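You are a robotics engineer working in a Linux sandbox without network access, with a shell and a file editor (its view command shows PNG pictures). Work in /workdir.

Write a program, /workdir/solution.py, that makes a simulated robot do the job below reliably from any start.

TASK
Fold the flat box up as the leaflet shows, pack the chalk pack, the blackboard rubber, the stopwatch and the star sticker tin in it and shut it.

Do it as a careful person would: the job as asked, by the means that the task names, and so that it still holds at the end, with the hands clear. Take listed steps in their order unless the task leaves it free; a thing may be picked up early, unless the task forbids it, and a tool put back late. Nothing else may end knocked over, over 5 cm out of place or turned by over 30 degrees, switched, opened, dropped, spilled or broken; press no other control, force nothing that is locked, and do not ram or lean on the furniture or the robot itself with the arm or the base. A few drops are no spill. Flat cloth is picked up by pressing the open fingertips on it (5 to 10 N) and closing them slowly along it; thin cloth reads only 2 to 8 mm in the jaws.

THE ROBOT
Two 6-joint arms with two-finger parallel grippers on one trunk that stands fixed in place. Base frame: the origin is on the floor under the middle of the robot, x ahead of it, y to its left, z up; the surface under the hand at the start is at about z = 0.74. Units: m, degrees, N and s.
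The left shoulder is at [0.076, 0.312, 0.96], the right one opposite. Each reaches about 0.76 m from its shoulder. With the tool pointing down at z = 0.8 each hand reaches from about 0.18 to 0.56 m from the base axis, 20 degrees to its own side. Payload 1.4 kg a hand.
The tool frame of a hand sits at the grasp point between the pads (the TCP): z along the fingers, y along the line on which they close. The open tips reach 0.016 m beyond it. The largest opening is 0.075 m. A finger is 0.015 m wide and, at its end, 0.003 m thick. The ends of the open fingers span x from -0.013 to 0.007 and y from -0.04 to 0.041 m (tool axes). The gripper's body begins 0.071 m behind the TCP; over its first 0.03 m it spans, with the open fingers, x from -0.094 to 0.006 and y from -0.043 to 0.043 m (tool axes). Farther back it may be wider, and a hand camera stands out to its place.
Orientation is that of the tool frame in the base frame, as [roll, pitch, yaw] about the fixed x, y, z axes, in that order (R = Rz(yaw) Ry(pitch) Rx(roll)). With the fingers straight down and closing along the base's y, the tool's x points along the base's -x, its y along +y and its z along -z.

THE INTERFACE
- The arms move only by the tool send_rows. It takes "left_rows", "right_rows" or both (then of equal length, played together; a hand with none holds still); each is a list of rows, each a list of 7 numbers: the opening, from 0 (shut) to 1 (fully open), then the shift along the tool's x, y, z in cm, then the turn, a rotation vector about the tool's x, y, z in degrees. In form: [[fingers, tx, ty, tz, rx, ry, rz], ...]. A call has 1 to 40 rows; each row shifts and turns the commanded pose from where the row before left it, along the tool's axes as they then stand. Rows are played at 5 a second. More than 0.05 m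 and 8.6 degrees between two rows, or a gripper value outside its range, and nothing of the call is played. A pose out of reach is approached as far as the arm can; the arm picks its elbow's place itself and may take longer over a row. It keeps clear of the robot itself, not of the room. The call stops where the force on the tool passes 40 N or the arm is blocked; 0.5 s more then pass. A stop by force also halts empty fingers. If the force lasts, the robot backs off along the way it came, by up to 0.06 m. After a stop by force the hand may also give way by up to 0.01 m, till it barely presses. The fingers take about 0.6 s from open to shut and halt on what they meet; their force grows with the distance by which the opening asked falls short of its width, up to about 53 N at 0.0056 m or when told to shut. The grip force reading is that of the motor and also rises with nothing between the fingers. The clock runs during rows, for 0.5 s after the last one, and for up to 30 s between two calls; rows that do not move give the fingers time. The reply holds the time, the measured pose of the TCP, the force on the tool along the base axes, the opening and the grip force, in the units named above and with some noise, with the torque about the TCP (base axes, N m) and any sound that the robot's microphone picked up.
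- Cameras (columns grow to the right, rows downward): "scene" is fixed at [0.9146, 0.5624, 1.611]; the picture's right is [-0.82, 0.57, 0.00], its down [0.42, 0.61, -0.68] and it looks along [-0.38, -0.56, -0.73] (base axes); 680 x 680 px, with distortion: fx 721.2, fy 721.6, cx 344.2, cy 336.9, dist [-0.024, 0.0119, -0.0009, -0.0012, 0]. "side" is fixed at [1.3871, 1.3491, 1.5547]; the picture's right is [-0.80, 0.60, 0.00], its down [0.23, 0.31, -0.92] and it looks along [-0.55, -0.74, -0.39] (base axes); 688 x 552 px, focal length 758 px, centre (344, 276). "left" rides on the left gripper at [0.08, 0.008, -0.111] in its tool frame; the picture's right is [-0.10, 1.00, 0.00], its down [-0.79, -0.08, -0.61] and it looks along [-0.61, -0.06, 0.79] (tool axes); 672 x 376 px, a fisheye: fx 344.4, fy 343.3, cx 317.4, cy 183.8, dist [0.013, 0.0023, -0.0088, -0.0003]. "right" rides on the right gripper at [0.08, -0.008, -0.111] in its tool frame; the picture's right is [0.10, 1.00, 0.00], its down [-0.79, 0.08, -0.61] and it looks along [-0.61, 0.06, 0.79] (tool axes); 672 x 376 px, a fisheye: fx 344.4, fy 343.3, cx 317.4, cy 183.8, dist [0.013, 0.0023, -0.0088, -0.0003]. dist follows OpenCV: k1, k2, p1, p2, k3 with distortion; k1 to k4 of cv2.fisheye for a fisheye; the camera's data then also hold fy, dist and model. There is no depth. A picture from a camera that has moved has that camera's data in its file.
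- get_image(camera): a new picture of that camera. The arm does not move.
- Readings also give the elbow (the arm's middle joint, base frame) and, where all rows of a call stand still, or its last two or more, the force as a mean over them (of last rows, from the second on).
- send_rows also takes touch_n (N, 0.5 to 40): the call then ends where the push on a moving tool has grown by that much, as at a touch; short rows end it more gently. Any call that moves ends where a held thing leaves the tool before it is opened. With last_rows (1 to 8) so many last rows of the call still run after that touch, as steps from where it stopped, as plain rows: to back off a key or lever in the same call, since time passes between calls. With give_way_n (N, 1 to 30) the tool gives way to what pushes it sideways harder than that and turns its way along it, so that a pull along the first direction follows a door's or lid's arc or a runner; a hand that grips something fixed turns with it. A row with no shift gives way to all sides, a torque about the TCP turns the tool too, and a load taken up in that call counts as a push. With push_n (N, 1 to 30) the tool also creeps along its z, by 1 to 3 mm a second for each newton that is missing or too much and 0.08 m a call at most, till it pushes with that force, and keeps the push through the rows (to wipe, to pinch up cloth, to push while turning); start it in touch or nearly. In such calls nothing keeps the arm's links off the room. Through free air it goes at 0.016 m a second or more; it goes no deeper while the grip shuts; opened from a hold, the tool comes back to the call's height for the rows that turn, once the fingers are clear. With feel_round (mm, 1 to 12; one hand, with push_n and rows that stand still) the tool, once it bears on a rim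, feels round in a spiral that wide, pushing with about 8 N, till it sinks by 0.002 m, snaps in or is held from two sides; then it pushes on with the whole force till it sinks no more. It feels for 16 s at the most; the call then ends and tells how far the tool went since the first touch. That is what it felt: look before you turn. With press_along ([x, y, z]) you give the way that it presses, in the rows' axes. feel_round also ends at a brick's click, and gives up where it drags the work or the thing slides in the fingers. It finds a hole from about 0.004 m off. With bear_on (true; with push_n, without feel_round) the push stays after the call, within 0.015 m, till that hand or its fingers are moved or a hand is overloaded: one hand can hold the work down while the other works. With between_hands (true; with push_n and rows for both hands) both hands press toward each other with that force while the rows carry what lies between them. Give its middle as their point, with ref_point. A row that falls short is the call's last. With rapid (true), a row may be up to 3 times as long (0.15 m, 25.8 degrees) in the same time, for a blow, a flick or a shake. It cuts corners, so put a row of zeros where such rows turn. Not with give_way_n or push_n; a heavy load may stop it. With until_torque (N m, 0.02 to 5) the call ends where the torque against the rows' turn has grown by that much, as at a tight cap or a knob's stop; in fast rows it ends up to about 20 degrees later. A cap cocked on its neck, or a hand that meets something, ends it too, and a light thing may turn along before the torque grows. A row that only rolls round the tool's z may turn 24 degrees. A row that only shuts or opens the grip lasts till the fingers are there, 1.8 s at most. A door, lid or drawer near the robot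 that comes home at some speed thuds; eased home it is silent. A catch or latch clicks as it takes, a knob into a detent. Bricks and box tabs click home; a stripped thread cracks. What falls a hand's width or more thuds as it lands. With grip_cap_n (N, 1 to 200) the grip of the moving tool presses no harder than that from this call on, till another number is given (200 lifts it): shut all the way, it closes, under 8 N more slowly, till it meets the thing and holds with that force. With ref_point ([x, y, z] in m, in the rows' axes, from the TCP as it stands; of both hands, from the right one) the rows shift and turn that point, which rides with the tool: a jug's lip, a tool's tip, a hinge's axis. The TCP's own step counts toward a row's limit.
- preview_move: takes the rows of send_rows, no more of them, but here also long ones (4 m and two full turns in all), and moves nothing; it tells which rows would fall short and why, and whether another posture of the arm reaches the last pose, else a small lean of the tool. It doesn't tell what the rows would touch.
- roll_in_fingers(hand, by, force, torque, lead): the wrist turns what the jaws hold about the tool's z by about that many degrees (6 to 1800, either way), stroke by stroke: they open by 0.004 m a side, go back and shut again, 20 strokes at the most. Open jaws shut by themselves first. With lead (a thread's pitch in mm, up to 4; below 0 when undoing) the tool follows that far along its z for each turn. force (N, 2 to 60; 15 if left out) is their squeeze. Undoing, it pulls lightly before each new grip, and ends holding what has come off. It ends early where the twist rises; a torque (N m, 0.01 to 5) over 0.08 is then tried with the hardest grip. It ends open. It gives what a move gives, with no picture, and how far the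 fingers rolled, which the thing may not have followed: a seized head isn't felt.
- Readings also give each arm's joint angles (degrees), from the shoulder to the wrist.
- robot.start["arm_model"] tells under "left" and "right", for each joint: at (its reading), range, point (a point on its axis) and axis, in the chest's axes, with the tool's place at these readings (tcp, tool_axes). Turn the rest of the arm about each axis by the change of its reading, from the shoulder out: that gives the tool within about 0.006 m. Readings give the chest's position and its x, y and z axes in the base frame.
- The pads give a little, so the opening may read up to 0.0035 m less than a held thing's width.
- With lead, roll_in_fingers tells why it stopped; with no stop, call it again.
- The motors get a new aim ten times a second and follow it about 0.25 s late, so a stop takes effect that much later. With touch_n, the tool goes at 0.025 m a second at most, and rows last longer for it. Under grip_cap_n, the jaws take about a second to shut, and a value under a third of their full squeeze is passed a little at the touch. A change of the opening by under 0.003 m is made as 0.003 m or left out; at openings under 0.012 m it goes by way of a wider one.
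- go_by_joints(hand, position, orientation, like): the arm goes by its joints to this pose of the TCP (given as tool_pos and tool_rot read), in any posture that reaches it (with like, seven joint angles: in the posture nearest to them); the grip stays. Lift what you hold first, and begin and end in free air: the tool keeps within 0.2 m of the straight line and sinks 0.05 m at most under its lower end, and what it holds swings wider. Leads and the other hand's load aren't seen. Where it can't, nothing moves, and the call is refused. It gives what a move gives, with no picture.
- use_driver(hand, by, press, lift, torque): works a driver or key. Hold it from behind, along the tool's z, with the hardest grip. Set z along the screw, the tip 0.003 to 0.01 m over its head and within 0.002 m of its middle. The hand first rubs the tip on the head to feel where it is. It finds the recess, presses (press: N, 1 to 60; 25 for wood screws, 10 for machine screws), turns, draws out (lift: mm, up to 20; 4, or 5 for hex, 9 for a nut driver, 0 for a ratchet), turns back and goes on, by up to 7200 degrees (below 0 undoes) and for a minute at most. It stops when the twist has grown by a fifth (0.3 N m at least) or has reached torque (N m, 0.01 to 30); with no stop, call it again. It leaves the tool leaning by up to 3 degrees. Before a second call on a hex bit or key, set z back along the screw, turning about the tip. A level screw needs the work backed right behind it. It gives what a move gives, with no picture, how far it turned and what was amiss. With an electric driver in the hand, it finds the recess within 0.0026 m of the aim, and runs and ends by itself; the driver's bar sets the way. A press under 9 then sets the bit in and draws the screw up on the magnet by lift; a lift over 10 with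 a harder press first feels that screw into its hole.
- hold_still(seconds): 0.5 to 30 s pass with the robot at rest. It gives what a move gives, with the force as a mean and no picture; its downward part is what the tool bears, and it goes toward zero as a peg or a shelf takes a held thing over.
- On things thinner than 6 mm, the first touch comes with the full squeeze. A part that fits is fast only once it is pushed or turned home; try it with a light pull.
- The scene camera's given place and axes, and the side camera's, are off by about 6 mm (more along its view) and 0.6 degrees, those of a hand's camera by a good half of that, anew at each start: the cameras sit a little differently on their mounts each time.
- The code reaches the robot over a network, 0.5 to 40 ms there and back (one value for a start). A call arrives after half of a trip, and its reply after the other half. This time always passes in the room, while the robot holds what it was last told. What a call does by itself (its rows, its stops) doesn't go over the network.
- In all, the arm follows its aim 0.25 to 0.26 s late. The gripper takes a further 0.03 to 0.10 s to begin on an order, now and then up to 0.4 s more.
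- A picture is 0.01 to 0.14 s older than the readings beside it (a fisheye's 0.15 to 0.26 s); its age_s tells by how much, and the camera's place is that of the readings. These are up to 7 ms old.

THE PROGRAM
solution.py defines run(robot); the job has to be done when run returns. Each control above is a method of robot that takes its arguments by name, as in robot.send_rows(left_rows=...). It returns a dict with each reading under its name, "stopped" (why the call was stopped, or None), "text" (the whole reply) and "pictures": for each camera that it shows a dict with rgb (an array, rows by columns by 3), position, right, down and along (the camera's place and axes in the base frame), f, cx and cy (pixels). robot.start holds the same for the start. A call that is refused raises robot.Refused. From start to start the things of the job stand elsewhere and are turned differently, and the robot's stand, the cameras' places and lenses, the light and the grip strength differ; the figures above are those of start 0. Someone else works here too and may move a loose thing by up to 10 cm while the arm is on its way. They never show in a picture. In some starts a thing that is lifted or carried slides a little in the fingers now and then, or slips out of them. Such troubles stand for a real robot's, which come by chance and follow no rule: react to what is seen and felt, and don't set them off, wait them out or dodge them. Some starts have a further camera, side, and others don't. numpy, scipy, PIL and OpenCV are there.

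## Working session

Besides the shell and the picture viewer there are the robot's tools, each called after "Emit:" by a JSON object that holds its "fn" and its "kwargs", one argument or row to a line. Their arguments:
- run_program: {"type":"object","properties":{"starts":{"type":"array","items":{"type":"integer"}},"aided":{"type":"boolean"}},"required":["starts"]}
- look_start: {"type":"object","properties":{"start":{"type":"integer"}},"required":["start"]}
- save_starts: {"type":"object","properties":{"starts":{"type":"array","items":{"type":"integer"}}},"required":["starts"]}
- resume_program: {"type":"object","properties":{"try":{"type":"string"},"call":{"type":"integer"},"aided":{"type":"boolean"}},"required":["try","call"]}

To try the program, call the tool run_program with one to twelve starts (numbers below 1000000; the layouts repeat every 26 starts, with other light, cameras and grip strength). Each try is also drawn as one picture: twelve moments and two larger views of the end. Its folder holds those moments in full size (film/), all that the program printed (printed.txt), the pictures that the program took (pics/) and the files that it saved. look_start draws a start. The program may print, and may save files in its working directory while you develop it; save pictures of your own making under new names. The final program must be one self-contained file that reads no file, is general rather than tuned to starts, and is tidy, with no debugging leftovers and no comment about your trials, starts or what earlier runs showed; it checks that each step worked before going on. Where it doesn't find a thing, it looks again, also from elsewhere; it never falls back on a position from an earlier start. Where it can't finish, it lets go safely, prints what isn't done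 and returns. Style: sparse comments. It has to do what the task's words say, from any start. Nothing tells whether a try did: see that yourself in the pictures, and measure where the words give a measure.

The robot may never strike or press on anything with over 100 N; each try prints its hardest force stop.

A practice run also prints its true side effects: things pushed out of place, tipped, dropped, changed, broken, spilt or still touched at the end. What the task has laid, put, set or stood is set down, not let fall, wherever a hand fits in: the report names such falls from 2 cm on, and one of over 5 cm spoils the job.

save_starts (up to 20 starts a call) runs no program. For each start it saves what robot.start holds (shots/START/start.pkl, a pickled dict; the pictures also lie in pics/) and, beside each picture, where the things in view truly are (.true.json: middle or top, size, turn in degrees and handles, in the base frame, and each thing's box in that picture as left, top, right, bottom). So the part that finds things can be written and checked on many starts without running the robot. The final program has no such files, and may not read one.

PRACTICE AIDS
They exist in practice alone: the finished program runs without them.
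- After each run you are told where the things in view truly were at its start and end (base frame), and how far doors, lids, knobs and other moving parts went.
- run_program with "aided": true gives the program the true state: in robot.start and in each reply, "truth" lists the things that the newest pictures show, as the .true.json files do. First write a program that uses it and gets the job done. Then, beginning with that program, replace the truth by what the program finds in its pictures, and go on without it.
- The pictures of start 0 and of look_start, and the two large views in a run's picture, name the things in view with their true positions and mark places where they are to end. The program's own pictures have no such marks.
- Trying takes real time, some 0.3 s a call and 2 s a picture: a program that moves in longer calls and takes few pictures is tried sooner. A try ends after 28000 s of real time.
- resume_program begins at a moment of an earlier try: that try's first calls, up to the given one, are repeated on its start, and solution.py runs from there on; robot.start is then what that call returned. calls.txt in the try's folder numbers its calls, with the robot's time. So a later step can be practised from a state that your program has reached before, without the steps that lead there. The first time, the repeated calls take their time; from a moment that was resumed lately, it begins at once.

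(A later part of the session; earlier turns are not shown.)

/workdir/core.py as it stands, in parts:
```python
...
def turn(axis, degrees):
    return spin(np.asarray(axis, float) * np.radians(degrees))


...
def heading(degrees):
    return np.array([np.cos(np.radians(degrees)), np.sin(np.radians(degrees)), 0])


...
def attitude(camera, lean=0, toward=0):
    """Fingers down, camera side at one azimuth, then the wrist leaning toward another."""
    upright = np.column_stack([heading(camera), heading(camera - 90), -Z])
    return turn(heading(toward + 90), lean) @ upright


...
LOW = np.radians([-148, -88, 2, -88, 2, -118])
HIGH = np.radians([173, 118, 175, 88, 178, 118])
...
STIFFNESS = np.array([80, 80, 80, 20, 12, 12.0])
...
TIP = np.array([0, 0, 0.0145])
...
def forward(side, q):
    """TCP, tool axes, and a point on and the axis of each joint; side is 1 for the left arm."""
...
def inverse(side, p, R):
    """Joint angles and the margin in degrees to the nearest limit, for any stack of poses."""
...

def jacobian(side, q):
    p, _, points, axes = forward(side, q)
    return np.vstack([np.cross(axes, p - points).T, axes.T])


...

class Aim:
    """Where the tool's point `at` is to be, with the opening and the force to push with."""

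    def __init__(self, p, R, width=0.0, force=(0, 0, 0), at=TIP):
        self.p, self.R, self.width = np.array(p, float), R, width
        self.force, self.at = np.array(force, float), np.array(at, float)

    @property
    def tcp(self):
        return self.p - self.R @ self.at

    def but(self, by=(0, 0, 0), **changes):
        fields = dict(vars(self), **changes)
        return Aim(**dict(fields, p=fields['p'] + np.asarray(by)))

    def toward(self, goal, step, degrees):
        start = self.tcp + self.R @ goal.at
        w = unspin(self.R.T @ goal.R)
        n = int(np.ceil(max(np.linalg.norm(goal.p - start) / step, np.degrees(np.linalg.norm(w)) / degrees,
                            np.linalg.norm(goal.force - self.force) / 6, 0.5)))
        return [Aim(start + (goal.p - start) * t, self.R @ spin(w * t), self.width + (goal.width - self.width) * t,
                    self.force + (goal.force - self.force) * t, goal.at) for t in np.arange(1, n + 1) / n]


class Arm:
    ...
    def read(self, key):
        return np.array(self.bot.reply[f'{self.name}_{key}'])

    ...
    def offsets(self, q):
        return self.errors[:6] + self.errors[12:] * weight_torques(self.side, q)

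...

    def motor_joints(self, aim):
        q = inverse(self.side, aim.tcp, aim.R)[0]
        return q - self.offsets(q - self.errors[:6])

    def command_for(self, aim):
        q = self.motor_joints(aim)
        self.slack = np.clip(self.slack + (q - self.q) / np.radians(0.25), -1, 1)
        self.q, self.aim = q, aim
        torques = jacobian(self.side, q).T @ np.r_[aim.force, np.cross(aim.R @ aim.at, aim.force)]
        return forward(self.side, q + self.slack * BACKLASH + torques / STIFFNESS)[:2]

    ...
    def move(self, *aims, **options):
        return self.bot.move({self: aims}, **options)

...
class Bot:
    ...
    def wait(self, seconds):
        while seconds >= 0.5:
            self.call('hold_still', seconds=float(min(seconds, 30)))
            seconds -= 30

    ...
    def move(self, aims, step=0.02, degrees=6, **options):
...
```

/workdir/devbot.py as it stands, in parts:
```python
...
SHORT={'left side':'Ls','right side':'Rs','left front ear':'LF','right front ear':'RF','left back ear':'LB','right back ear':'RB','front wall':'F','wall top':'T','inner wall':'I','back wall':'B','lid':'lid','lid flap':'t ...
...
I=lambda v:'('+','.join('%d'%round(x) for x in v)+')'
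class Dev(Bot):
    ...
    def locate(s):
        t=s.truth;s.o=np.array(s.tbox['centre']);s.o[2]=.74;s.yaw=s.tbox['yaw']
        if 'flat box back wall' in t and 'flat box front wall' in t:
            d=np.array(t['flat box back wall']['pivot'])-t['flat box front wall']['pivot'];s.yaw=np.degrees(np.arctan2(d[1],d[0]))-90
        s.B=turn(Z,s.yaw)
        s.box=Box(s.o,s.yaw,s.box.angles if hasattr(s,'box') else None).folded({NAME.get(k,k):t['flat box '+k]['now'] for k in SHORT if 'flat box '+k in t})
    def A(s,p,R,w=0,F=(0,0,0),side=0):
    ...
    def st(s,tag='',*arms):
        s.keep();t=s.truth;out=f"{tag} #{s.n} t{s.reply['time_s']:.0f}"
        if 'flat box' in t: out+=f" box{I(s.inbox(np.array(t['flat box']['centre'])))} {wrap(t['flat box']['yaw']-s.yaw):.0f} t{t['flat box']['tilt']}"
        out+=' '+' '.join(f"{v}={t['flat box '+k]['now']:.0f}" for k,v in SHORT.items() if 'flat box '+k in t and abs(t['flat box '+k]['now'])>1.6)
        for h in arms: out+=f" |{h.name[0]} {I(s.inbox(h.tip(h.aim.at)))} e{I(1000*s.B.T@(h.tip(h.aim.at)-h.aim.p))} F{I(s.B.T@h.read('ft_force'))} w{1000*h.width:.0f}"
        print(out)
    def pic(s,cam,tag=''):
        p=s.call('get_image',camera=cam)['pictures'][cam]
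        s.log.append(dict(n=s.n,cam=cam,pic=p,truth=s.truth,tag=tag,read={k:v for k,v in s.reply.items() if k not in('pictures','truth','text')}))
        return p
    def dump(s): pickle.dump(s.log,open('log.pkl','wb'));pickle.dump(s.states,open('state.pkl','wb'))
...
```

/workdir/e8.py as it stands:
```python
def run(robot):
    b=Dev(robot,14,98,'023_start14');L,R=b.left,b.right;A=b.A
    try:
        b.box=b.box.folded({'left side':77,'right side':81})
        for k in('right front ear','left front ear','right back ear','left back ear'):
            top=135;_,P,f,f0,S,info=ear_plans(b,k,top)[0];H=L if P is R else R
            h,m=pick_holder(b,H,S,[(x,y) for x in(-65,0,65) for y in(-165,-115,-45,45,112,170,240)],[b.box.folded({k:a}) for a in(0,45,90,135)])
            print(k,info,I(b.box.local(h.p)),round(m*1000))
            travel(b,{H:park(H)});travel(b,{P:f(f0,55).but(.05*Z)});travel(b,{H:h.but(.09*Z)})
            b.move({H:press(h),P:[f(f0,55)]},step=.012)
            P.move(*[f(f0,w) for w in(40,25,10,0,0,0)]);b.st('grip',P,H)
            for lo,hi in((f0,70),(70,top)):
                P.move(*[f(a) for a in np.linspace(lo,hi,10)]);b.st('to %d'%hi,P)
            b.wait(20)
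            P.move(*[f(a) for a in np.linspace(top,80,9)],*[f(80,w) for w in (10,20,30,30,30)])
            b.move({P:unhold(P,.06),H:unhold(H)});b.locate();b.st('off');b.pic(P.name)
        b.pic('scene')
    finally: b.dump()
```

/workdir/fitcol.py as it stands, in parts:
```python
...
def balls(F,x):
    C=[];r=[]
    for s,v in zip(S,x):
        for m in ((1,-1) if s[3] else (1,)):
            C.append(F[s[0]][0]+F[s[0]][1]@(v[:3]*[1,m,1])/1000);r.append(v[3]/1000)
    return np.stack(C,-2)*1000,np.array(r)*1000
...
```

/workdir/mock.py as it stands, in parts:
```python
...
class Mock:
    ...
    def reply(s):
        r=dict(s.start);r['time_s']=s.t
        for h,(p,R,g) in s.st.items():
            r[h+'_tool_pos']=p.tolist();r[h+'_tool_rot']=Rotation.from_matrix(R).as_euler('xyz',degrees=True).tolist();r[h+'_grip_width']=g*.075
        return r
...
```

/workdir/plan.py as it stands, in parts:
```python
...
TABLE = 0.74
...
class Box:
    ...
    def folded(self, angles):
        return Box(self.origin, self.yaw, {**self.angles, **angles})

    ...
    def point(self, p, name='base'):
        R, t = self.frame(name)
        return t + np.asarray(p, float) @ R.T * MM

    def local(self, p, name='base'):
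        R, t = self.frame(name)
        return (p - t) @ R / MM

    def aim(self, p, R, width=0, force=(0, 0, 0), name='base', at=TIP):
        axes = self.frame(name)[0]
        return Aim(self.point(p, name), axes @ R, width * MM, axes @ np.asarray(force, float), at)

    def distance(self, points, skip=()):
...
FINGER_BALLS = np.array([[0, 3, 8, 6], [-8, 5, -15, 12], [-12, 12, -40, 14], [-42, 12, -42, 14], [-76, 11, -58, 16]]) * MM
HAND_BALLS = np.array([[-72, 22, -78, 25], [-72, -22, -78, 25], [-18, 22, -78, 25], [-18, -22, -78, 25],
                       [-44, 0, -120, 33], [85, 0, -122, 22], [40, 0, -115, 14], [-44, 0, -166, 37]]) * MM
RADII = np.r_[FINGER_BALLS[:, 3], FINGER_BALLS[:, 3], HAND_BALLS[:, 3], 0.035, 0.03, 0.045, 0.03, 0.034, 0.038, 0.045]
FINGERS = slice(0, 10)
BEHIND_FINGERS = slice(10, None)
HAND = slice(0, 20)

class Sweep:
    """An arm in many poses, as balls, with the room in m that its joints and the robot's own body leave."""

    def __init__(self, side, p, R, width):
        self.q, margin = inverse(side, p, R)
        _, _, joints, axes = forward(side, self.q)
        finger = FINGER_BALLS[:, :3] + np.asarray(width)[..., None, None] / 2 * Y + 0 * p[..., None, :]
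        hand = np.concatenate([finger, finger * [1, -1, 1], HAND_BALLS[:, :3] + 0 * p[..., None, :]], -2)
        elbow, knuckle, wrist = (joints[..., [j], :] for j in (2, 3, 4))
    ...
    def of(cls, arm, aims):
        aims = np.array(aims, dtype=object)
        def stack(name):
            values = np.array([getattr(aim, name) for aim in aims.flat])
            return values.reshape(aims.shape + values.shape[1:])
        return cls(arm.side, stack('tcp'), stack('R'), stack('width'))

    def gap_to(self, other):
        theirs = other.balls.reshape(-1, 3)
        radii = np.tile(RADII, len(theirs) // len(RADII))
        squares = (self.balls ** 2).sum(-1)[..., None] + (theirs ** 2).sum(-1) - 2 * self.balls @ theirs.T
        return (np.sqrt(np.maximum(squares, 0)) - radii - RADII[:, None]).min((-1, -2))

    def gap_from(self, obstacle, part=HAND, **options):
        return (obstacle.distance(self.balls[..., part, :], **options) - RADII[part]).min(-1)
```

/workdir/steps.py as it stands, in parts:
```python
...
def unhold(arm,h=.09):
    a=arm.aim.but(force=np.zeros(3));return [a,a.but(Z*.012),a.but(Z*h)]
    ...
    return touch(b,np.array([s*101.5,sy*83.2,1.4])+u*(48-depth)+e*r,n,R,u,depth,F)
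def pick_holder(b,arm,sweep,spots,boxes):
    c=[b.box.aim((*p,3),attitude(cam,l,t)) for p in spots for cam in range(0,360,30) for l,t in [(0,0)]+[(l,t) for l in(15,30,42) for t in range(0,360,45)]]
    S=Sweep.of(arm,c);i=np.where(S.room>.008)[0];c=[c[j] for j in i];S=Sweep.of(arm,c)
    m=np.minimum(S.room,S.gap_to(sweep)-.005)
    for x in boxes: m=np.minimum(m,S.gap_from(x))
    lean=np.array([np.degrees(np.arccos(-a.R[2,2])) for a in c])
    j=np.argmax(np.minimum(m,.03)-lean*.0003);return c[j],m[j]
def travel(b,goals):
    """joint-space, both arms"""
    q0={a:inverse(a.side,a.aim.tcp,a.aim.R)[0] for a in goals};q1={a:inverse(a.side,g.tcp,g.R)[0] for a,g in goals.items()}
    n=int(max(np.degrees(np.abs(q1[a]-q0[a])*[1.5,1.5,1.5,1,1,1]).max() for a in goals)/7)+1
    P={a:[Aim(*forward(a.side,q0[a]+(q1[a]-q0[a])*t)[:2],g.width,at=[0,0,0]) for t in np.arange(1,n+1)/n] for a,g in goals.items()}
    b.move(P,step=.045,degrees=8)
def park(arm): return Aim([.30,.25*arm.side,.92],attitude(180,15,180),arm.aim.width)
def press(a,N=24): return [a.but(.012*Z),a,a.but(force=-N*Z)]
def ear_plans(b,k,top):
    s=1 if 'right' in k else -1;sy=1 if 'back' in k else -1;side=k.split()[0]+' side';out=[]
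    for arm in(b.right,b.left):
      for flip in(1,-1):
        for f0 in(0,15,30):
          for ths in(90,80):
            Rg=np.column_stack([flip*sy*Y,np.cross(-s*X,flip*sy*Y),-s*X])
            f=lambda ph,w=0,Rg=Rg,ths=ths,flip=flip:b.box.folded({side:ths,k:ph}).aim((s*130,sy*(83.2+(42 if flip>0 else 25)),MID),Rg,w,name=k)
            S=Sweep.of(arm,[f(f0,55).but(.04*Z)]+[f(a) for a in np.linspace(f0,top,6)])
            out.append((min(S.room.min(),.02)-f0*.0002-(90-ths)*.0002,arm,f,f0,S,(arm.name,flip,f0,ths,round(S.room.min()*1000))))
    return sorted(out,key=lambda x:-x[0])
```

Emit:
{"fn": "resume_program", "kwargs": {
  "try": "023_start14",
  "call": 98,
  "aided": true
}}

```text
start 14: the program crashed; ended at 308 s after 3 calls; force stops 0; side effects: none; picture: runs/026_start14/film.png
truly, at the start (base frame, m): flat box middle [0.364, -0.112, 0.741], turned -132.0 degrees; chalk pack middle [0.488, 0.113, 0.754], turned 51.0 degrees; flat box inside top [0.366, -0.113, 0.743], turned -132.0 degrees; blackboard rubber middle [0.558, 0.051, 0.754], turned 44.0 degrees; stopwatch middle [0.563, 0.197, 0.753], turned 58.0 degrees; star sticker tin middle [0.633, 0.132, 0.753], turned 33.0 degrees; flat box front wall middle [0.282, -0.038, 0.741], turned to -0.0 degrees (shut 90.0, open 0.0); flat box right side middle [0.28, -0.206, 0.741], turned to 0.0 degrees (shut 90.0, open 0.0); flat box wall top middle [0.261, -0.019, 0.741], turned to -0.0 degrees (shut 90.0, open 0.0); flat box left front ear middle [0.365, 0.057, 0.741], turned to -0.0 degrees (shut 90.0, open 0.0); flat box right front ear middle [0.196, -0.131, 0.741], turned to -0.0 degrees (shut 90.0, open 0.0); flat box inner wall middle [0.241, -0.001, 0.741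], turned to -0.0 degrees (shut 90.0, open 0.0); flat box back wall middle [0.447, -0.187, 0.741], turned to -0.0 degrees (shut 90.0, open 0.0); flat box left side middle [0.449, -0.018, 0.741], turned to 0.0 degrees (shut 90.0, open 0.0); flat box right back ear middle [0.362, -0.28, 0.741], turned to 0.0 degrees (shut 90.0, open 0.0); desk things tray middle [0.558, 0.119, 0.746], turned 48.0 degrees
truly, at the end (base frame, m): flat box middle [0.383, -0.155, 0.741], turned -132.0 degrees; chalk pack middle [0.488, 0.113, 0.754], turned 51.0 degrees; flat box inside top [0.384, -0.157, 0.743], turned -132.0 degrees; blackboard rubber middle [0.558, 0.051, 0.754], turned 44.0 degrees; stopwatch middle [0.563, 0.197, 0.753], turned 58.0 degrees; star sticker tin middle [0.633, 0.132, 0.753], turned 33.0 degrees; flat box left side middle [0.455, -0.076, 0.765], turned to 76.6 degrees (shut 90.0, open 0.0); flat box left front ear middle [0.371, -0.001, 0.765], turned to 0.4 degrees (shut 90.0, open 0.0); flat box left back ear middle [0.538, -0.149, 0.765], turned to -1.4 degrees (shut 90.0, open 0.0); flat box right side middle [0.313, -0.234, 0.766], turned to 81.3 degrees (shut 90.0, open 0.0); flat box right back ear middle [0.395, -0.308, 0.766], turned to -1.3 degrees (shut 90.0, open 0.0); flat box front wall middle [0.3, -0.081, 0.742], turned to 0.0 degrees (shut 90.0, open 0.0); flat box right front ear middle [0.229, -0.159, 0.766], turned to -0.9 degrees (shut 90.0, open 0.0); flat box wall top middle [0.28, -0.063, 0.742], turned to -0.0 degrees (shut 90.0, open 0.0); flat box back wall middle [0.466, -0.23, 0.742], turned to 2.2 degrees (shut 90.0, open 0.0); flat box inner wall middle [0.259, -0.044, 0.742], turned to -0.0 degrees (shut 90.0, open 0.0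)
truly, parts that move: flat box front wall turns from 90 (shut) to 0 (open) degrees: -0 at the start, -0 to -0 on the way, 0 at the end; flat box right side turns from 90 (shut) to 0 (open) degrees: 0 at the start, 0 to 81.3 on the way, 81.3 at the end; flat box wall top turns from 90 (shut) to 0 (open) degrees: -0 at the start, -0 to -0 on the way, -0 at the end; flat box left front ear turns from 90 (shut) to 0 (open) degrees: -0 at the start, -0 to 0.4 on the way, 0.4 at the end; flat box right front ear turns from 90 (shut) to 0 (open) degrees: -0 at the start, -0.9 to -0 on the way, -0.9 at the end; flat box inner wall turns from 90 (shut) to 0 (open) degrees: -0 at the start, -0 to -0 on the way, -0 at the end; flat box back wall turns from 90 (shut) to 0 (open) degrees: -0 at the start, -0 to 2.2 on the way, 2.2 at the end; flat box left side turns from 90 (shut) to 0 (open) degrees: 0 at the start, 0 to 76.6 on the way, 76.6 at the end
right front ear ('left', 1, 0, 90, 6) (0,170,3) 35
Traceback (most recent call last):
  File "solution.py", line 476, in run
    travel(b,{H:park(H)});travel(b,{P:f(f0,55).but(.05*Z)});travel(b,{H:h.but(.09*Z)})
                          ~~~~~~^^^^^^^^^^^^^^^^^^^^^^^^^^^
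  File "solution.py", line 454, in travel
    b.move(P,step=.045,degrees=8)
    ~~~~~~^^^^^^^^^^^^^^^^^^^^^^^
  File "solution.py", line 238, in move
    self.check(part)
    ~~~~~~~~~~^^^^^^
  File "solution.py", line 394, in check
    if 'short' in t: raise Exception(('SHORT',s.n,t[t.index('('):][:110],t[:40]))
                     ^^^^^^^^^^^^^^^^^^^^^^^^^^^^^^^^^^^^^^^^^^^^^^^^^^^^^^^^^^^^
Exception: ('SHORT', 101, '(row 5: the arm would meet the other arm; short by 0.024 m and 3.0 degrees; no clear posture reaches the last ', 'left hand would fall short: row 5, 6, 7,')
```

```bash
cd /workdir; cat >> plan.py <<'E'


class GiveUp(Exception):
    pass


def joint_line(arm, start, goal):
    q0, q1 = (inverse(arm.side, aim.tcp, aim.R)[0] for aim in (start, goal))
    n = int(np.degrees(np.abs(q1 - q0) * [1.4, 1.4, 1.4, 1, 1, 1]).max() / 7) + 1
    p, R = forward(arm.side, q0 + (q1 - q0) * np.linspace(0, 1, n + 1)[:, None])[:2]
    return [Aim(*pose, goal.width, at=np.zeros(3)) for pose in zip(p, R)]


def parking(arm):
    base = np.array([0.06, 0.3 * arm.side, 0])
    turns = -arm.side * np.array([-25, 5, 35, 60])
    return [Aim(base + reach * heading(a) + 0.93 * Z, attitude(a + 180, 20, a + 180), arm.aim.width)
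            for a, reach in zip(turns, (0.31, 0.31, 0.33, 0.38))]


def travel(bot, goals, obstacles):
    """Take one or both hands to their goals through free air; the other one steps aside if it has to."""
    arms = bot.left, bot.right
    stops = [[arm.aim, goals.get(arm, arm.aim)] + parking(arm) for arm in arms]
    for arm, own in zip(arms, stops):
        own += [aim.but(Z * (0.93 - aim.p[2])) for aim in own[:2] if aim.p[2] < 0.9]
    still = [[Sweep.of(arm, [aim]) for aim in own] for arm, own in zip(arms, stops)]
    lines = {}

    def cost(k, a, b, other):
        if (k, a, b) not in lines:
            line = joint_line(arms[k], stops[k][a], stops[k][b])
            sweep = Sweep.of(arms[k], line)
            room = np.min([sweep.room + 0.015, sweep.balls[:, FINGERS, 2].min(-1) - TABLE - 0.02]
                          + [sweep.gap_from(thing) for thing in obstacles], 0)
            lines[k, a, b] = line, sweep, room
        line, sweep, room = lines[k, a, b]
        room = np.minimum(room, sweep.gap_to(still[1 - k][other]))
        need = min([0.015] + [room[end] - 0.003 for end, stop in ((0, a), (-1, b)) if stop < 2])
        return 4 + len(line) + 1e4 * max(0, need - room.min())

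    queue, seen = [(0, (0, 0), [])], set()
    while True:
        total, state, legs = heapq.heappop(queue)
        if all(at == 1 or arm not in goals for arm, at in zip(arms, state)):
            break
        if state not in seen:
            seen.add(state)
            for k in (0, 1):
                for b in range(1, len(stops[k])):
                    after = (b, state[1]) if k == 0 else (state[0], b)
                    if after not in seen:
                        heapq.heappush(queue, (total + cost(k, state[k], b, state[1 - k]), after, legs + [(k, state[k], b)]))
    if total > 300:
        raise GiveUp('no free way for the arms')
    for k, a, b in legs:
        if not arms[k].move(*lines[k, a, b][0][1:], step=0.045, degrees=8):
            raise GiveUp('an arm met something on its way')
        arms[k].aim = stops[k][b].but(force=np.zeros(3))
E
sed -i '1i import heapq\n' core.py
python3 - <<'E'
s=open('steps.py').read()
a=s.index('def travel(');b=s.index('def press(')
open('steps.py','w').write(s[:a]+s[b:])
s=open('e8.py').read()
s=s.replace("travel(b,{H:park(H)});travel(b,{P:f(f0,55).but(.05*Z)});travel(b,{H:h.but(.09*Z)})","travel(b,{P:f(f0,55).but(.04*Z),H:h.but(.08*Z)},[b.box])")
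open('e8.py','w').write(s)
E
cat core.py plan.py devbot.py steps.py e8.py > solution.py; time python3 mock.py 14 .383 -.155 -132
```

```text
right front ear ('left', 1, 0, 90, 7) (0,170,3) 35
grip; to 70; to 135;   REACH left row 4 / 9 [ 0.27  -0.146  0.848] [ 70.  66.  33.  80.  92. -54.] -1.0
off; left front ear ('right', 1, 0, 90, 67) (0,-45,3) 20
grip; to 70; to 135; off; right back ear ('right', -1, 0, 90, 65) (-65,-165,3) 52
grip; to 70; to 135; off; left back ear ('right', 1, 15, 90, 30) (-65,-165,3) 52
grip; to 70; to 135; off; MOCK END 188.00000000000003
real	0m2.189s
user	0m2.119s
sys	0m0.264s
```

Emit:
{"fn": "resume_program", "kwargs": {
  "try": "023_start14",
  "call": 98,
  "aided": true
}}

```text
start 14: the program crashed; ended at 353 s after 21 calls; force stops 1, the hardest at 40 N; side effects: none; picture: runs/027_start14/film.png
truly, at the start (base frame, m): flat box middle [0.364, -0.112, 0.741], turned -132.0 degrees; chalk pack middle [0.488, 0.113, 0.754], turned 51.0 degrees; flat box inside top [0.366, -0.113, 0.743], turned -132.0 degrees; blackboard rubber middle [0.558, 0.051, 0.754], turned 44.0 degrees; stopwatch middle [0.563, 0.197, 0.753], turned 58.0 degrees; star sticker tin middle [0.633, 0.132, 0.753], turned 33.0 degrees; flat box front wall middle [0.282, -0.038, 0.741], turned to -0.0 degrees (shut 90.0, open 0.0); flat box right side middle [0.28, -0.206, 0.741], turned to 0.0 degrees (shut 90.0, open 0.0); flat box wall top middle [0.261, -0.019, 0.741], turned to -0.0 degrees (shut 90.0, open 0.0); flat box left front ear middle [0.365, 0.057, 0.741], turned to -0.0 degrees (shut 90.0, open 0.0); flat box right front ear middle [0.196, -0.131, 0.741], turned to -0.0 degrees (shut 90.0, open 0.0); flat box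 inner wall middle [0.241, -0.001, 0.741], turned to -0.0 degrees (shut 90.0, open 0.0); flat box back wall middle [0.447, -0.187, 0.741], turned to -0.0 degrees (shut 90.0, open 0.0); flat box left side middle [0.449, -0.018, 0.741], turned to 0.0 degrees (shut 90.0, open 0.0); flat box right back ear middle [0.362, -0.28, 0.741], turned to 0.0 degrees (shut 90.0, open 0.0); desk things tray middle [0.558, 0.119, 0.746], turned 48.0 degrees
truly, at the end (base frame, m): flat box middle [0.382, -0.153, 0.742], turned -133.0 degrees; chalk pack middle [0.488, 0.113, 0.754], turned 51.0 degrees; flat box inside top [0.383, -0.155, 0.743], turned -133.0 degrees; blackboard rubber middle [0.558, 0.051, 0.754], turned 44.0 degrees; stopwatch middle [0.563, 0.197, 0.753], turned 58.0 degrees; star sticker tin middle [0.633, 0.132, 0.753], turned 33.0 degrees; flat box right front ear middle [0.265, -0.149, 0.77], turned to 79.5 degrees (shut 90.0, open 0.0); flat box front wall middle [0.3, -0.078, 0.742], turned to 0.0 degrees (shut 90.0, open 0.0); flat box right side middle [0.31, -0.23, 0.766], turned to 81.6 degrees (shut 90.0, open 0.0); flat box wall top middle [0.28, -0.059, 0.742], turned to -0.0 degrees (shut 90.0, open 0.0); flat box inner wall middle [0.26, -0.04, 0.742], turned to -0.0 degrees (shut 90.0, open 0.0); flat box left front ear middle [0.372, 0.002, 0.765], turned to 0.4 degrees (shut 90.0, open 0.0); flat box lid middle [0.541, -0.301, 0.746], turned to -1.1 degrees (shut 90.0, open 0.0); flat box left side middle [0.455, -0.075, 0.765], turned to 76.4 degrees (shut 90.0, open 0.0); flat box back wall middle [0.463, -0.229, 0.743], turned to 2.5 degrees (shut 90.0, open 0.0); flat box left back ear middle [0.536, -0.15, 0.765], turned to -1.4 degrees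 (shut 90.0, open 0.0)
truly, parts that move: flat box front wall turns from 90 (shut) to 0 (open) degrees: -0 at the start, -0 to -0 on the way, 0 at the end; flat box right side turns from 90 (shut) to 0 (open) degrees: 0 at the start, 0 to 89.6 on the way, 81.6 at the end; flat box wall top turns from 90 (shut) to 0 (open) degrees: -0 at the start, -0 to -0 on the way, -0 at the end; flat box left front ear turns from 90 (shut) to 0 (open) degrees: -0 at the start, -0 to 0.4 on the way, 0.4 at the end; flat box right front ear turns from 90 (shut) to 0 (open) degrees: -0 at the start, -0.9 to 133.5 on the way, 79.5 at the end; flat box inner wall turns from 90 (shut) to 0 (open) degrees: -0 at the start, -0 to -0 on the way, -0 at the end; flat box back wall turns from 90 (shut) to 0 (open) degrees: -0 at the start, -0 to 2.6 on the way, 2.5 at the end; flat box left side turns from 90 (shut) to 0 (open) degrees: 0 at the start, 0 to 76.6 on the way, 76.4 at the end
right front ear ('left', 1, 0, 90, 6) (0,170,3) 35
  stopped 104 stopped in row 11 (right hand): the force on the tool passed its limit at 40 N (the readings are from after the stop); the commanded pose is now the measured one
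grip #106 t315 box(0,0,4) -0 t2 Rs=90 B=2 |l (102,-127,27) e(0,-2,-3) F(-3,-6,2) w2 |r (1,170,4) e(0,0,0) F(0,0,1) w0
to 70 #108 t320 box(0,0,3) -0 t1 Rs=88 RF=69 |l (61,-99,25) e(-1,-1,-5) F(-3,-6,-1) w2
to 135 #110 t324 box(-1,-2,2) -1 t0 Rs=88 RF=133 |l (70,-54,24) e(-2,-1,-6) F(0,2,-2) w2
off #115 t352 box(0,0,2) -0 t0 Rs=82 RF=80 B=2
left front ear ('right', 1, 0, 90, 66) (65,-45,3) 4
Traceback (most recent call last):
  File "solution.py", line 530, in run
    travel(b,{P:f(f0,55).but(.04*Z),H:h.but(.08*Z)},[b.box])
    ~~~~~~^^^^^^^^^^^^^^^^^^^^^^^^^^^^^^^^^^^^^^^^^^^^^^^^^^
  File "solution.py", line 423, in travel
    if not arms[k].move(*lines[k, a, b][0][1:], step=0.045, degrees=8):
           ~~~~~~~~~~~~^^^^^^^^^^^^^^^^^^^^^^^^^^^^^^^^^^^^^^^^^^^^^^^
  File "solution.py", line 194, in move
    return self.bot.move({self: aims}, **options)
           ~~~~~~~~~~~~~^^^^^^^^^^^^^^^^^^^^^^^^^
  File "solution.py", line 240, in move
    self.check(part)
    ~~~~~~~~~~^^^^^^
  File "solution.py", line 455, in check
    if 'short' in t: raise Exception(('SHORT',s.n,t[t.index('('):][:110],t[:40]))
                     ^^^^^^^^^^^^^^^^^^^^^^^^^^^^^^^^^^^^^^^^^^^^^^^^^^^^^^^^^^^^
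Exception: ('SHORT', 119, '(row 3: the arm would meet the other arm; short by 0.006 m and 1.0 degrees; no clear posture reaches the last ', 'right hand would fall short: row 3, 4, 5')
```

```bash
cd /workdir
python3 - <<'E'
s=open('steps.py').read()
s=s.replace("def ear_plans(b,k,top):","def ear_plans(b,k,top):\n    now=b.box.angles[k]").replace("for f0 in(0,15,30):","for f0 in(now,now+15,now+30):").replace("-f0*.0002","-(f0-now)*.0002")
s=s.replace("m=np.minimum(S.room,S.gap_to(sweep)-.005)","m=np.minimum(S.room+.01,S.gap_to(sweep)-.01)")
s+='''
def fold_ear(b,k,top=135):
    best=[]
    for top in(135,110):
      for sc,P,f,f0,S,info in ear_plans(b,k,top)[:4]:
        if sc<0 or f0>top-30: continue
        H=b.left if P is b.right else b.right
        h,m=pick_holder(b,H,S,[(x,y) for x in(-65,0,65) for y in(-165,-115,-45,45,112,170,240)],[b.box.folded({k:a}) for a in(0,45,90,135)])
        best.append((min(sc,m-.01)-(135-top)*.0004,P,H,f,f0,top,h,info,m))
    _,P,H,f,f0,top,h,info,m=max(best,key=lambda x:x[0])
    print(k,info,top,I(b.box.local(h.p)),round(m*1000))
    travel(b,{P:f(f0,55).but(.04*Z),H:h.but(.08*Z)},[b.box])
    b.move({H:press(h,10),P:[f(f0,55)]},step=.012)
    P.move(*[f(f0,w) for w in(40,25,10,0,0,0)])
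    P.move(*[f(a) for a in np.linspace(f0,top,15)]);b.st('top',P,H)
    b.wait(20 if top>130 else 0)
    P.move(*[f(a) for a in np.linspace(top,top*.57,9)],*[f(top*.57,w) for w in (10,20,30,30,30)])
    b.move({P:unhold(P,.06),H:unhold(H)});b.box=b.box.folded({k:top*.57});b.locate();b.st('off')
    if top<130: fold_ear(b,k)
'''
open('steps.py','w').write(s)
s=open('devbot.py').read()
s=s.replace("for k in SHORT if 'flat box '+k in t})","for k in SHORT if 'flat box '+k in t and not hasattr(s.robot,'st')})")
open('devbot.py','w').write(s)
E
cat > e8.py <<'E'
def run(robot):
    b=Dev(robot,14,115,'027_start14');L,R=b.left,b.right;A=b.A
    try:
        b.box=b.box.folded({'left side':77,'right side':81,'right front ear':80})
        for k in('left front ear','right back ear','left back ear'): fold_ear(b,k)
        b.pic('scene')
    finally: b.dump()
E
cat core.py plan.py devbot.py steps.py e8.py > solution.py; time python3 mock.py 14 .383 -.155 -132
```

```text
left front ear ('right', 1, 15.0, 80, 29) 135 (0,-115,3) 18
top; off; right back ear ('right', -1, 0.0, 90, 65) 135 (-65,-165,3) 37
top; off; left back ear ('right', 1, 15.0, 90, 30) 135 (-65,-165,3) 37
top; off; MOCK END 136.60000000000002
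real	0m5.948s
user	0m5.666s
sys	0m0.412s
```

```bash
cd /workdir; cat >> steps.py <<'E'
def yz(b,y,z,a,w,finger,cam,F=(0,0),x=0,g=None):
    """finger: -1 front one, +1 back one; its pad tip at (y,z); a: wrist leans to the front"""
    R=attitude(cam,a,-90);sd=finger*np.sign(R[1,1])
    return b.box.aim((x,y,z),R,w if g is None else g,(0,*F),at=TIP+Y*sd*w/2000)
def front_plan(b,cam):
    c=lambda d:np.cos(np.radians(d));s=lambda d:np.sin(np.radians(d))
    def arc(th,a,S,d=0):
        r=104-d;return yz(b,-86.5-r*c(th)-1.5*s(th),1.4+r*s(th)-1.5*c(th),-a,40,-1,cam,(S*c(th)+3*s(th)*(S>0),-S*s(th)+3*c(th)*(S>0)))
    P={}
    P['down']=[yz(b,-198,z,3,40,-1,cam) for z in(60,10,0)]+[yz(b,-198,0,3,40,-1,cam,(0,-3))]
    P['butt']=[yz(b,y,0,2,40,-1,cam,(S,-4)) for y,S in((-196,2),(-194,4),(-192,8),(-191,11))]
    P['lift']=[arc(th,min(th*.7,20),11) for th in(4,12,21,30,38,45)]
    P['lower']=[arc(th,min(th*.7,20),S) for th,S in((36,9),(28,7),(22,3))]+[arc(20,5,0,-12)]
    P['hook']=[yz(b,-215,30,15,0,1,cam),yz(b,-210,12,35,0,1,cam),yz(b,-200,4,38,0,1,cam),yz(b,-178,4,38,0,1,cam)]
    def up(th):
        a=np.interp(th,[10,50,90],[38,35,20]);m=max(th,90-a);w=np.interp(th,[30,70],[0,62])
        return yz(b,-86.5-104*c(th)+16*c(m)-4*s(m),1.4+104*s(th)-16*s(m)-4*c(m),a,w,1,cam,(3*s(th),3*c(th)))
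    P['up']=[up(t) for t in range(15,91,5)]
    def over(p):
        r=36;y=-86.5+6.8*s(p/2)+r*s(p)-4*c(p);z=50.6+6.8*c(p/2)+r*c(p)+2*s(p)
        a=np.interp(p,[0,90,140,180],[20,20,6,0]);w=min(62,(y+89)/c(a)+np.interp(p,[60,100],[25,0])) if p>60 else 62
        F=np.interp(p,[0,30,100,180],[4,7,7,0])
        return yz(b,y,z,a,w,1,cam,(F*max(c(p),0),-F*s(p)))
    P['over']=[over(p) for p in range(10,91,10)];P['over2']=[over(p) for p in range(100,141,10)]
    P['in']=[over(p) for p in range(150,181,10)];e=P['in'][-1];P['pinch']=[e.but(width=0)]*4
    P['off']=[yz(b,-83,20,0,30,0,cam)]*3+[yz(b,-83,90,0,30,0,cam)]
    return P
def fold_front(b):
    L,R=b.left,b.right;best=[]
    for cam in(0,180):
        P=front_plan(b,cam);S=Sweep.of(L,sum(P.values(),[]));print(cam,{k:round(1000*Sweep.of(L,v).room.min()) for k,v in P.items()});best.append((S.room.min(),P))
    P=max(best,key=lambda x:x[0])[1];S=Sweep.of(L,sum(P.values(),[])[::3])
    h,m=pick_holder(b,R,S,[(x,y) for x in(-30,0,30,65) for y in(0,25,50)],[b.box]);print(I(b.box.local(h.p)),round(m*1000))
    travel(b,{L:P['down'][0],R:h.but(.08*Z)},[b.box])
    b.move({R:press(h,18),L:P['down']},step=.012);b.st('down',L,R)
    for k in list(P)[1:]:
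        L.move(*P[k],step=.02,degrees=8);b.st(k,L)
        if k=='pinch': print(b.reply['text'][-200:])
    R.move(*unhold(R))
E
cat > e8.py <<'E'
def run(robot):
    b=Dev(robot,14,115,'027_start14');L,R=b.left,b.right;A=b.A
    try:
        b.box=b.box.folded({'left side':77,'right side':81,'right front ear':80})
        for k in('left front ear','right back ear','left back ear'): fold_ear(b,k)
        b.pic('scene');fold_front(b);b.pic('scene');b.pic('left')
    finally: b.dump()
E
cat core.py plan.py devbot.py steps.py e8.py > solution.py; time python3 mock.py 14 .383 -.155 -132
```

```text
left front ear ('right', 1, 15.0, 80, 29) 135 (0,-115,3) 18
top; off; right back ear ('right', -1, 0.0, 90, 65) 135 (-65,-165,3) 37
top; off; left back ear ('right', 1, 15.0, 90, 30) 135 (-65,-165,3) 37
top; off; 0 {'down': 8, 'butt': 10, 'lift': 6, 'lower': 15, 'hook': -27, 'up': -18, 'over': 34, 'over2': 36, 'in': 37, 'pinch': 37, 'off': 37}
180 {'down': -11, 'butt': -9, 'lift': -9, 'lower': -2, 'hook': -38, 'up': -30, 'over': 23, 'over2': 56, 'in': 54, 'pinch': 54, 'off': 34}
(65,0,3) 23
down; butt; lift; lower; hook; up; over; over2; in; pinch; ght_joint angles: [32.7, 18.3, 0.0, 89.3, 71.9, 89.5, 32.4]
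right_elbow: [0.1461, -0.2451, 1.2111]
chest position: [-0.0, -0.0001, 0.96]
chest axes: [[1.0, 0.0, 0.0], [0.0, 1.0, 0.0], [0.0, 0.0, 1.0]]
off; MOCK END 164.40000000000006
real	0m7.021s
user	0m6.319s
sys	0m0.795s
```

```bash
cd /workdir; python3 - <<'E'
s=open('steps.py').read()
s=s.replace("def yz(b,y,z,a,w,finger,cam,F=(0,0),x=0,g=None):","def yz(b,y,z,a,w,finger,cam,F=(0,0),g=None):")
s=s.replace("R=attitude(cam,a,-90);sd=","cam,x,t=cam;R=turn(X,a)@attitude(cam,t,180);sd=")
s=s.replace("for cam in(0,180):\n        P=front_plan(b,cam);S=Sweep.of(L,sum(P.values(),[]));print(cam,{k:round(1000*Sweep.of(L,v).room.min()) for k,v in P.items()});best.append((S.room.min(),P))",
"for cam in[(c,x,t) for c in(0,180) for x in(-25,-87) for t in(0,15,30)]:\n        P=front_plan(b,cam);S=Sweep.of(L,sum(P.values(),[]));print(cam,round(1000*S.room.min()),end=' ');best.append((min(S.room.min(),.015)-cam[2]*.0003,P))")
s=s.replace("\n        if k=='pinch': print(b.reply['text'][-200:])","\n        print(*[l for l in b.reply['text'].split('\\n') if 'click' in l or 'sound' in l],end='')")
open('steps.py','w').write(s)
E
cat core.py plan.py devbot.py steps.py e8.py > solution.py; time python3 mock.py 14 .383 -.155 -132
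```

```text
left front ear ('right', 1, 15.0, 80, 29) 135 (0,-115,3) 18
top; off; right back ear ('right', -1, 0.0, 90, 65) 135 (-65,-165,3) 37
top; off; left back ear ('right', 1, 15.0, 90, 30) 135 (-65,-165,3) 37
top; off; (0, -25, 0) -27 (0, -25, 15) -14 (0, -25, 30) -6 (0, -87, 0) -18 (0, -87, 15) 2 (0, -87, 30) 0 (180, -25, 0) -38 (180, -25, 15) -30 (180, -25, 30) -24 (180, -87, 0) -10 (180, -87, 15) -9 (180, -87, 30) -6 (30,0,3) 36
down; butt; lift; lower; hook; up; over; over2; in; pinch; off; MOCK END 164.20000000000005
real	0m6.966s
user	0m6.365s
sys	0m0.796s
```

```bash
cd /workdir; python3 - <<'E'
s=open('steps.py').read()
s=s.replace("a,w,1,cam,(3*s(th),3*c(th)))","a,w,1,(cam[0],np.interp(th,[45,90],[cam[1],-30]),np.interp(th,[45,90],[cam[2],0])),(3*s(th),3*c(th)))")
s=s.replace("    def over(p):","    cam=(cam[0],-30,0)\n    def over(p):").replace("print(cam,round(1000*S.room.min()),end=' ');","")
open('steps.py','w').write(s)
E
cat core.py plan.py devbot.py steps.py e8.py > solution.py; time python3 mock.py 14 .383 -.155 -132
```

```text
left front ear ('right', 1, 15.0, 80, 29) 135 (0,-115,3) 18
top; off; right back ear ('right', -1, 0.0, 90, 65) 135 (-65,-165,3) 37
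top; off; left back ear ('right', 1, 15.0, 90, 30) 135 (-65,-165,3) 37
top; off; (30,25,3) 30
down; butt; lift; lower; hook; up; over; over2; in; pinch; off; MOCK END 164.40000000000006
real	0m6.600s
user	0m6.090s
sys	0m0.711s
```

Emit:
{"fn": "resume_program", "kwargs": {
  "try": "027_start14",
  "call": 115,
  "aided": true
}}

```text
start 14: the program crashed; ended at 362 s after 5 calls; force stops 1, the hardest at 40 N; side effects: none; picture: runs/028_start14/film.png
truly, at the start (base frame, m): flat box middle [0.364, -0.112, 0.741], turned -132.0 degrees; chalk pack middle [0.488, 0.113, 0.754], turned 51.0 degrees; flat box inside top [0.366, -0.113, 0.743], turned -132.0 degrees; blackboard rubber middle [0.558, 0.051, 0.754], turned 44.0 degrees; stopwatch middle [0.563, 0.197, 0.753], turned 58.0 degrees; star sticker tin middle [0.633, 0.132, 0.753], turned 33.0 degrees; flat box front wall middle [0.282, -0.038, 0.741], turned to -0.0 degrees (shut 90.0, open 0.0); flat box right side middle [0.28, -0.206, 0.741], turned to 0.0 degrees (shut 90.0, open 0.0); flat box wall top middle [0.261, -0.019, 0.741], turned to -0.0 degrees (shut 90.0, open 0.0); flat box left front ear middle [0.365, 0.057, 0.741], turned to -0.0 degrees (shut 90.0, open 0.0); flat box right front ear middle [0.196, -0.131, 0.741], turned to -0.0 degrees (shut 90.0, open 0.0); flat box inner wall middle [0.241, -0.001, 0.741], turned to -0.0 degrees (shut 90.0, open 0.0); flat box back wall middle [0.447, -0.187, 0.741], turned to -0.0 degrees (shut 90.0, open 0.0); flat box left side middle [0.449, -0.018, 0.741], turned to 0.0 degrees (shut 90.0, open 0.0); flat box right back ear middle [0.362, -0.28, 0.741], turned to 0.0 degrees (shut 90.0, open 0.0); desk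 things tray middle [0.558, 0.119, 0.746], turned 48.0 degrees
truly, at the end (base frame, m): flat box middle [0.382, -0.153, 0.742], turned -133.0 degrees; chalk pack middle [0.488, 0.113, 0.754], turned 51.0 degrees; flat box inside top [0.383, -0.155, 0.743], turned -133.0 degrees; blackboard rubber middle [0.558, 0.051, 0.754], turned 44.0 degrees; stopwatch middle [0.563, 0.197, 0.753], turned 58.0 degrees; star sticker tin middle [0.633, 0.132, 0.753], turned 33.0 degrees; flat box left front ear middle [0.372, 0.002, 0.765], turned to 0.4 degrees (shut 90.0, open 0.0); flat box wall top middle [0.28, -0.059, 0.742], turned to -0.0 degrees (shut 90.0, open 0.0); flat box front wall middle [0.3, -0.078, 0.742], turned to 0.0 degrees (shut 90.0, open 0.0); flat box inner wall middle [0.26, -0.04, 0.742], turned to -0.0 degrees (shut 90.0, open 0.0); flat box right front ear middle [0.265, -0.149, 0.77], turned to 79.5 degrees (shut 90.0, open 0.0); flat box left side middle [0.455, -0.075, 0.765], turned to 76.4 degrees (shut 90.0, open 0.0); flat box right side middle [0.31, -0.23, 0.766], turned to 81.6 degrees (shut 90.0, open 0.0); flat box left back ear middle [0.536, -0.15, 0.765], turned to -1.4 degrees (shut 90.0, open 0.0); desk things tray middle [0.558, 0.119, 0.746], turned 48.0 degrees; flat box back wall middle [0.463, -0.229, 0.743], turned to 2.5 degrees (shut 90.0, open 0.0)
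truly, parts that move: flat box front wall turns from 90 (shut) to 0 (open) degrees: -0 at the start, -0 to -0 on the way, 0 at the end; flat box right side turns from 90 (shut) to 0 (open) degrees: 0 at the start, 0 to 89.6 on the way, 81.6 at the end; flat box wall top turns from 90 (shut) to 0 (open) degrees: -0 at the start, -0 to -0 on the way, -0 at the end; flat box left front ear turns from 90 (shut) to 0 (open) degrees: -0 at the start, -0 to 0.4 on the way, 0.4 at the end; flat box right front ear turns from 90 (shut) to 0 (open) degrees: -0 at the start, -0.9 to 133.5 on the way, 79.5 at the end; flat box inner wall turns from 90 (shut) to 0 (open) degrees: -0 at the start, -0 to -0 on the way, -0 at the end; flat box back wall turns from 90 (shut) to 0 (open) degrees: -0 at the start, -0 to 2.6 on the way, 2.5 at the end; flat box left side turns from 90 (shut) to 0 (open) degrees: 0 at the start, 0 to 76.6 on the way, 76.4 at the end
left front ear ('right', 1, 15.0, 80, 28) 135 (0,-115,3) 19
Traceback (most recent call last):
  File "solution.py", line 586, in run
    for k in('left front ear','right back ear','left back ear'): fold_ear(b,k)
                                                                 ~~~~~~~~^^^^^
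  File "solution.py", line 535, in fold_ear
    b.move({H:press(h,10),P:[f(f0,55)]},step=.012)
    ~~~~~~^^^^^^^^^^^^^^^^^^^^^^^^^^^^^^^^^^^^^^^^
  File "solution.py", line 240, in move
    self.check(part)
    ~~~~~~~~~~^^^^^^
  File "solution.py", line 455, in check
    if 'short' in t: raise Exception(('SHORT',s.n,t[t.index('('):][:110],t[:40]))
                     ^^^^^^^^^^^^^^^^^^^^^^^^^^^^^^^^^^^^^^^^^^^^^^^^^^^^^^^^^^^^
Exception: ('SHORT', 120, "(row 9: the arm would meet the robot's body; short by 0.003 m and 1.0 degrees; no clear posture reaches the la", 'left hand would fall short: row 9, 10 (r')
```

```bash
cd /workdir; python3 - <<'E'
s=open('core.py').read()
a=s.index('def jacobian(');b=s.index('class Aim')
s=s[:a]+'''def push_torques(side, q, point, force):
    _, _, points, axes = forward(side, q)
    return (np.cross(point[..., None, :] - points, force[..., None, :]) * axes).sum(-1)


def weight_torques(side, q):
    p, R, points, axes = forward(side, q)
    centres = np.concatenate([(points[..., 1:5, :] + points[..., 2:, :]) / 2, (p + R @ [-0.04, 0, -0.09])[..., None, :]], -2)
    levers = (np.cross(centres[..., None, :, :] - points[..., None, :], -Z) * axes[..., None, :]).sum(-1)
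    return np.triu(levers, -1) @ (9.81 * np.array([1.3, 1.0, 0.45, 0.4, 0.8]))


'''+s[b:]
s=s.replace('''    def motor_joints(self, aim):
        q = inverse(self.side, aim.tcp, aim.R)[0]
        return q - self.offsets(q - self.errors[:6])
''','''    def motor_joints(self, q):
        return q - self.offsets(q - self.errors[:6])
''')
s=s.replace('''        q = self.motor_joints(aim)
        self.slack''','''        true = inverse(self.side, aim.tcp, aim.R)[0]
        q = self.motor_joints(true)
        self.slack''')
s=s.replace("torques = jacobian(self.side, q).T @ np.r_[aim.force, np.cross(aim.R @ aim.at, aim.force)]","torques = push_torques(self.side, true, aim.p, aim.force)")
s=s.replace("        q = self.motor_joints(aim)\n        p, R","        q = self.motor_joints(inverse(self.side, aim.tcp, aim.R)[0])\n        p, R")
open('core.py','w').write(s)
s=open('plan.py').read()
a=s.index('class Sweep');b=s.index('class GiveUp')
s=s[:a]+'''def arm_balls(side, q, width):
    p, R, joints, axes = forward(side, q)
    finger = FINGER_BALLS[:, :3] + width[..., None, None] / 2 * Y
    hand = np.concatenate([finger, finger * [1, -1, 1], HAND_BALLS[:, :3] + 0 * p[..., None, :]], -2)
    elbow, knuckle, wrist = (joints[..., [j], :] for j in (2, 3, 4))
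    motor = side * axes[..., [4], :]
    links = [wrist + 0.069 * motor, (wrist + knuckle) / 2 + 0.062 * motor]
    links += [knuckle + (elbow - knuckle) * t for t in (0, 0.25, 0.5, 0.75, 1)]
    return np.concatenate([p[..., None, :] + hand @ np.swapaxes(R, -1, -2), *links], -2)


class Sweep:
    """An arm at many aims, as balls. The robot guards itself by the commanded pose, so that one is kept too."""

    def __init__(self, arm, aims):
        p, tcp, R, width, force = (np.array([getattr(aim, name) for aim in aims])
                                   for name in ('p', 'tcp', 'R', 'width', 'force'))
        q, margin = inverse(arm.side, tcp, R)
        commanded = arm.motor_joints(q) + push_torques(arm.side, q, p, force) / STIFFNESS
        self.balls, self.commanded = arm_balls(arm.side, q, width), arm_balls(arm.side, commanded, width)
        x, y, z = np.moveaxis(self.commanded[:, HAND], -1, 0)
        beam = np.hypot(np.maximum(x - 0.164, 0), np.maximum(z - 0.852, 0))
        post = np.hypot(np.maximum(np.hypot(x - 0.06, np.abs(y) - 0.3) - 0.052, 0), np.maximum(z - 0.99, 0))
        body = (np.minimum(beam, post) - RADII[HAND]).min(-1) - 0.005
        table = (self.balls[..., 2] - RADII)[:, BEHIND_FINGERS].min(-1) - TABLE
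        limits = np.degrees(np.minimum(commanded - LOW, HIGH - commanded).min(-1))
        joints = np.min([margin + 8, limits, 152 - np.degrees(commanded[:, 2])], 0) * 0.002
        self.room = np.min([body, table, joints], 0)

    def gap_to(self, other):
        ours, theirs = self.commanded, other.commanded.reshape(-1, 3)
        squares = (ours ** 2).sum(-1)[..., None] + (theirs ** 2).sum(-1) - 2 * ours @ theirs.T
        return ((np.sqrt(np.maximum(squares, 0)) - np.tile(RADII, len(other.room))).min(-1) - RADII).min(-1)

    def gap_from(self, obstacle, part=HAND, **options):
        return (obstacle.distance(self.balls[:, part], **options) - RADII[part]).min(-1)


'''+s[b:]
s=s.replace('Sweep.of(','Sweep(')
open('plan.py','w').write(s)
s=open('steps.py').read().replace('Sweep.of(','Sweep(')
s=s.replace("attitude(cam,l,t)) for p in spots","attitude(cam,l,t),force=-N*Z) for p in spots").replace("spots,boxes):","spots,boxes,N=12):").replace("return c[j],m[j]","return c[j].but(force=0*Z),m[j]").replace("S.room+.01,S.gap_to(sweep)-.01","S.room+.005,S.gap_to(sweep)-.005")
open('steps.py','w').write(s)
E
cat core.py plan.py devbot.py steps.py e8.py > solution.py; time python3 mock.py 14 .383 -.155 -132
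```

```text
left front ear ('left', 1, 0.0, 80, 21) 110 (-65,170,3) 34
top; off; left front ear ('left', -1, 62.699999999999996, 90, 22) 135 (-65,170,3) 34
top; off; right back ear ('right', -1, 0.0, 90, 65) 135 (-65,-165,3) 37
top; off; left back ear ('right', 1, 15.0, 90, 25) 135 (-65,-165,3) 37
top; off; (65,25,3) 28
down; butt; lift; lower; hook; up; over; over2; in; pinch; off; MOCK END 179.00000000000006
real	0m9.419s
user	0m8.554s
sys	0m0.992s
```

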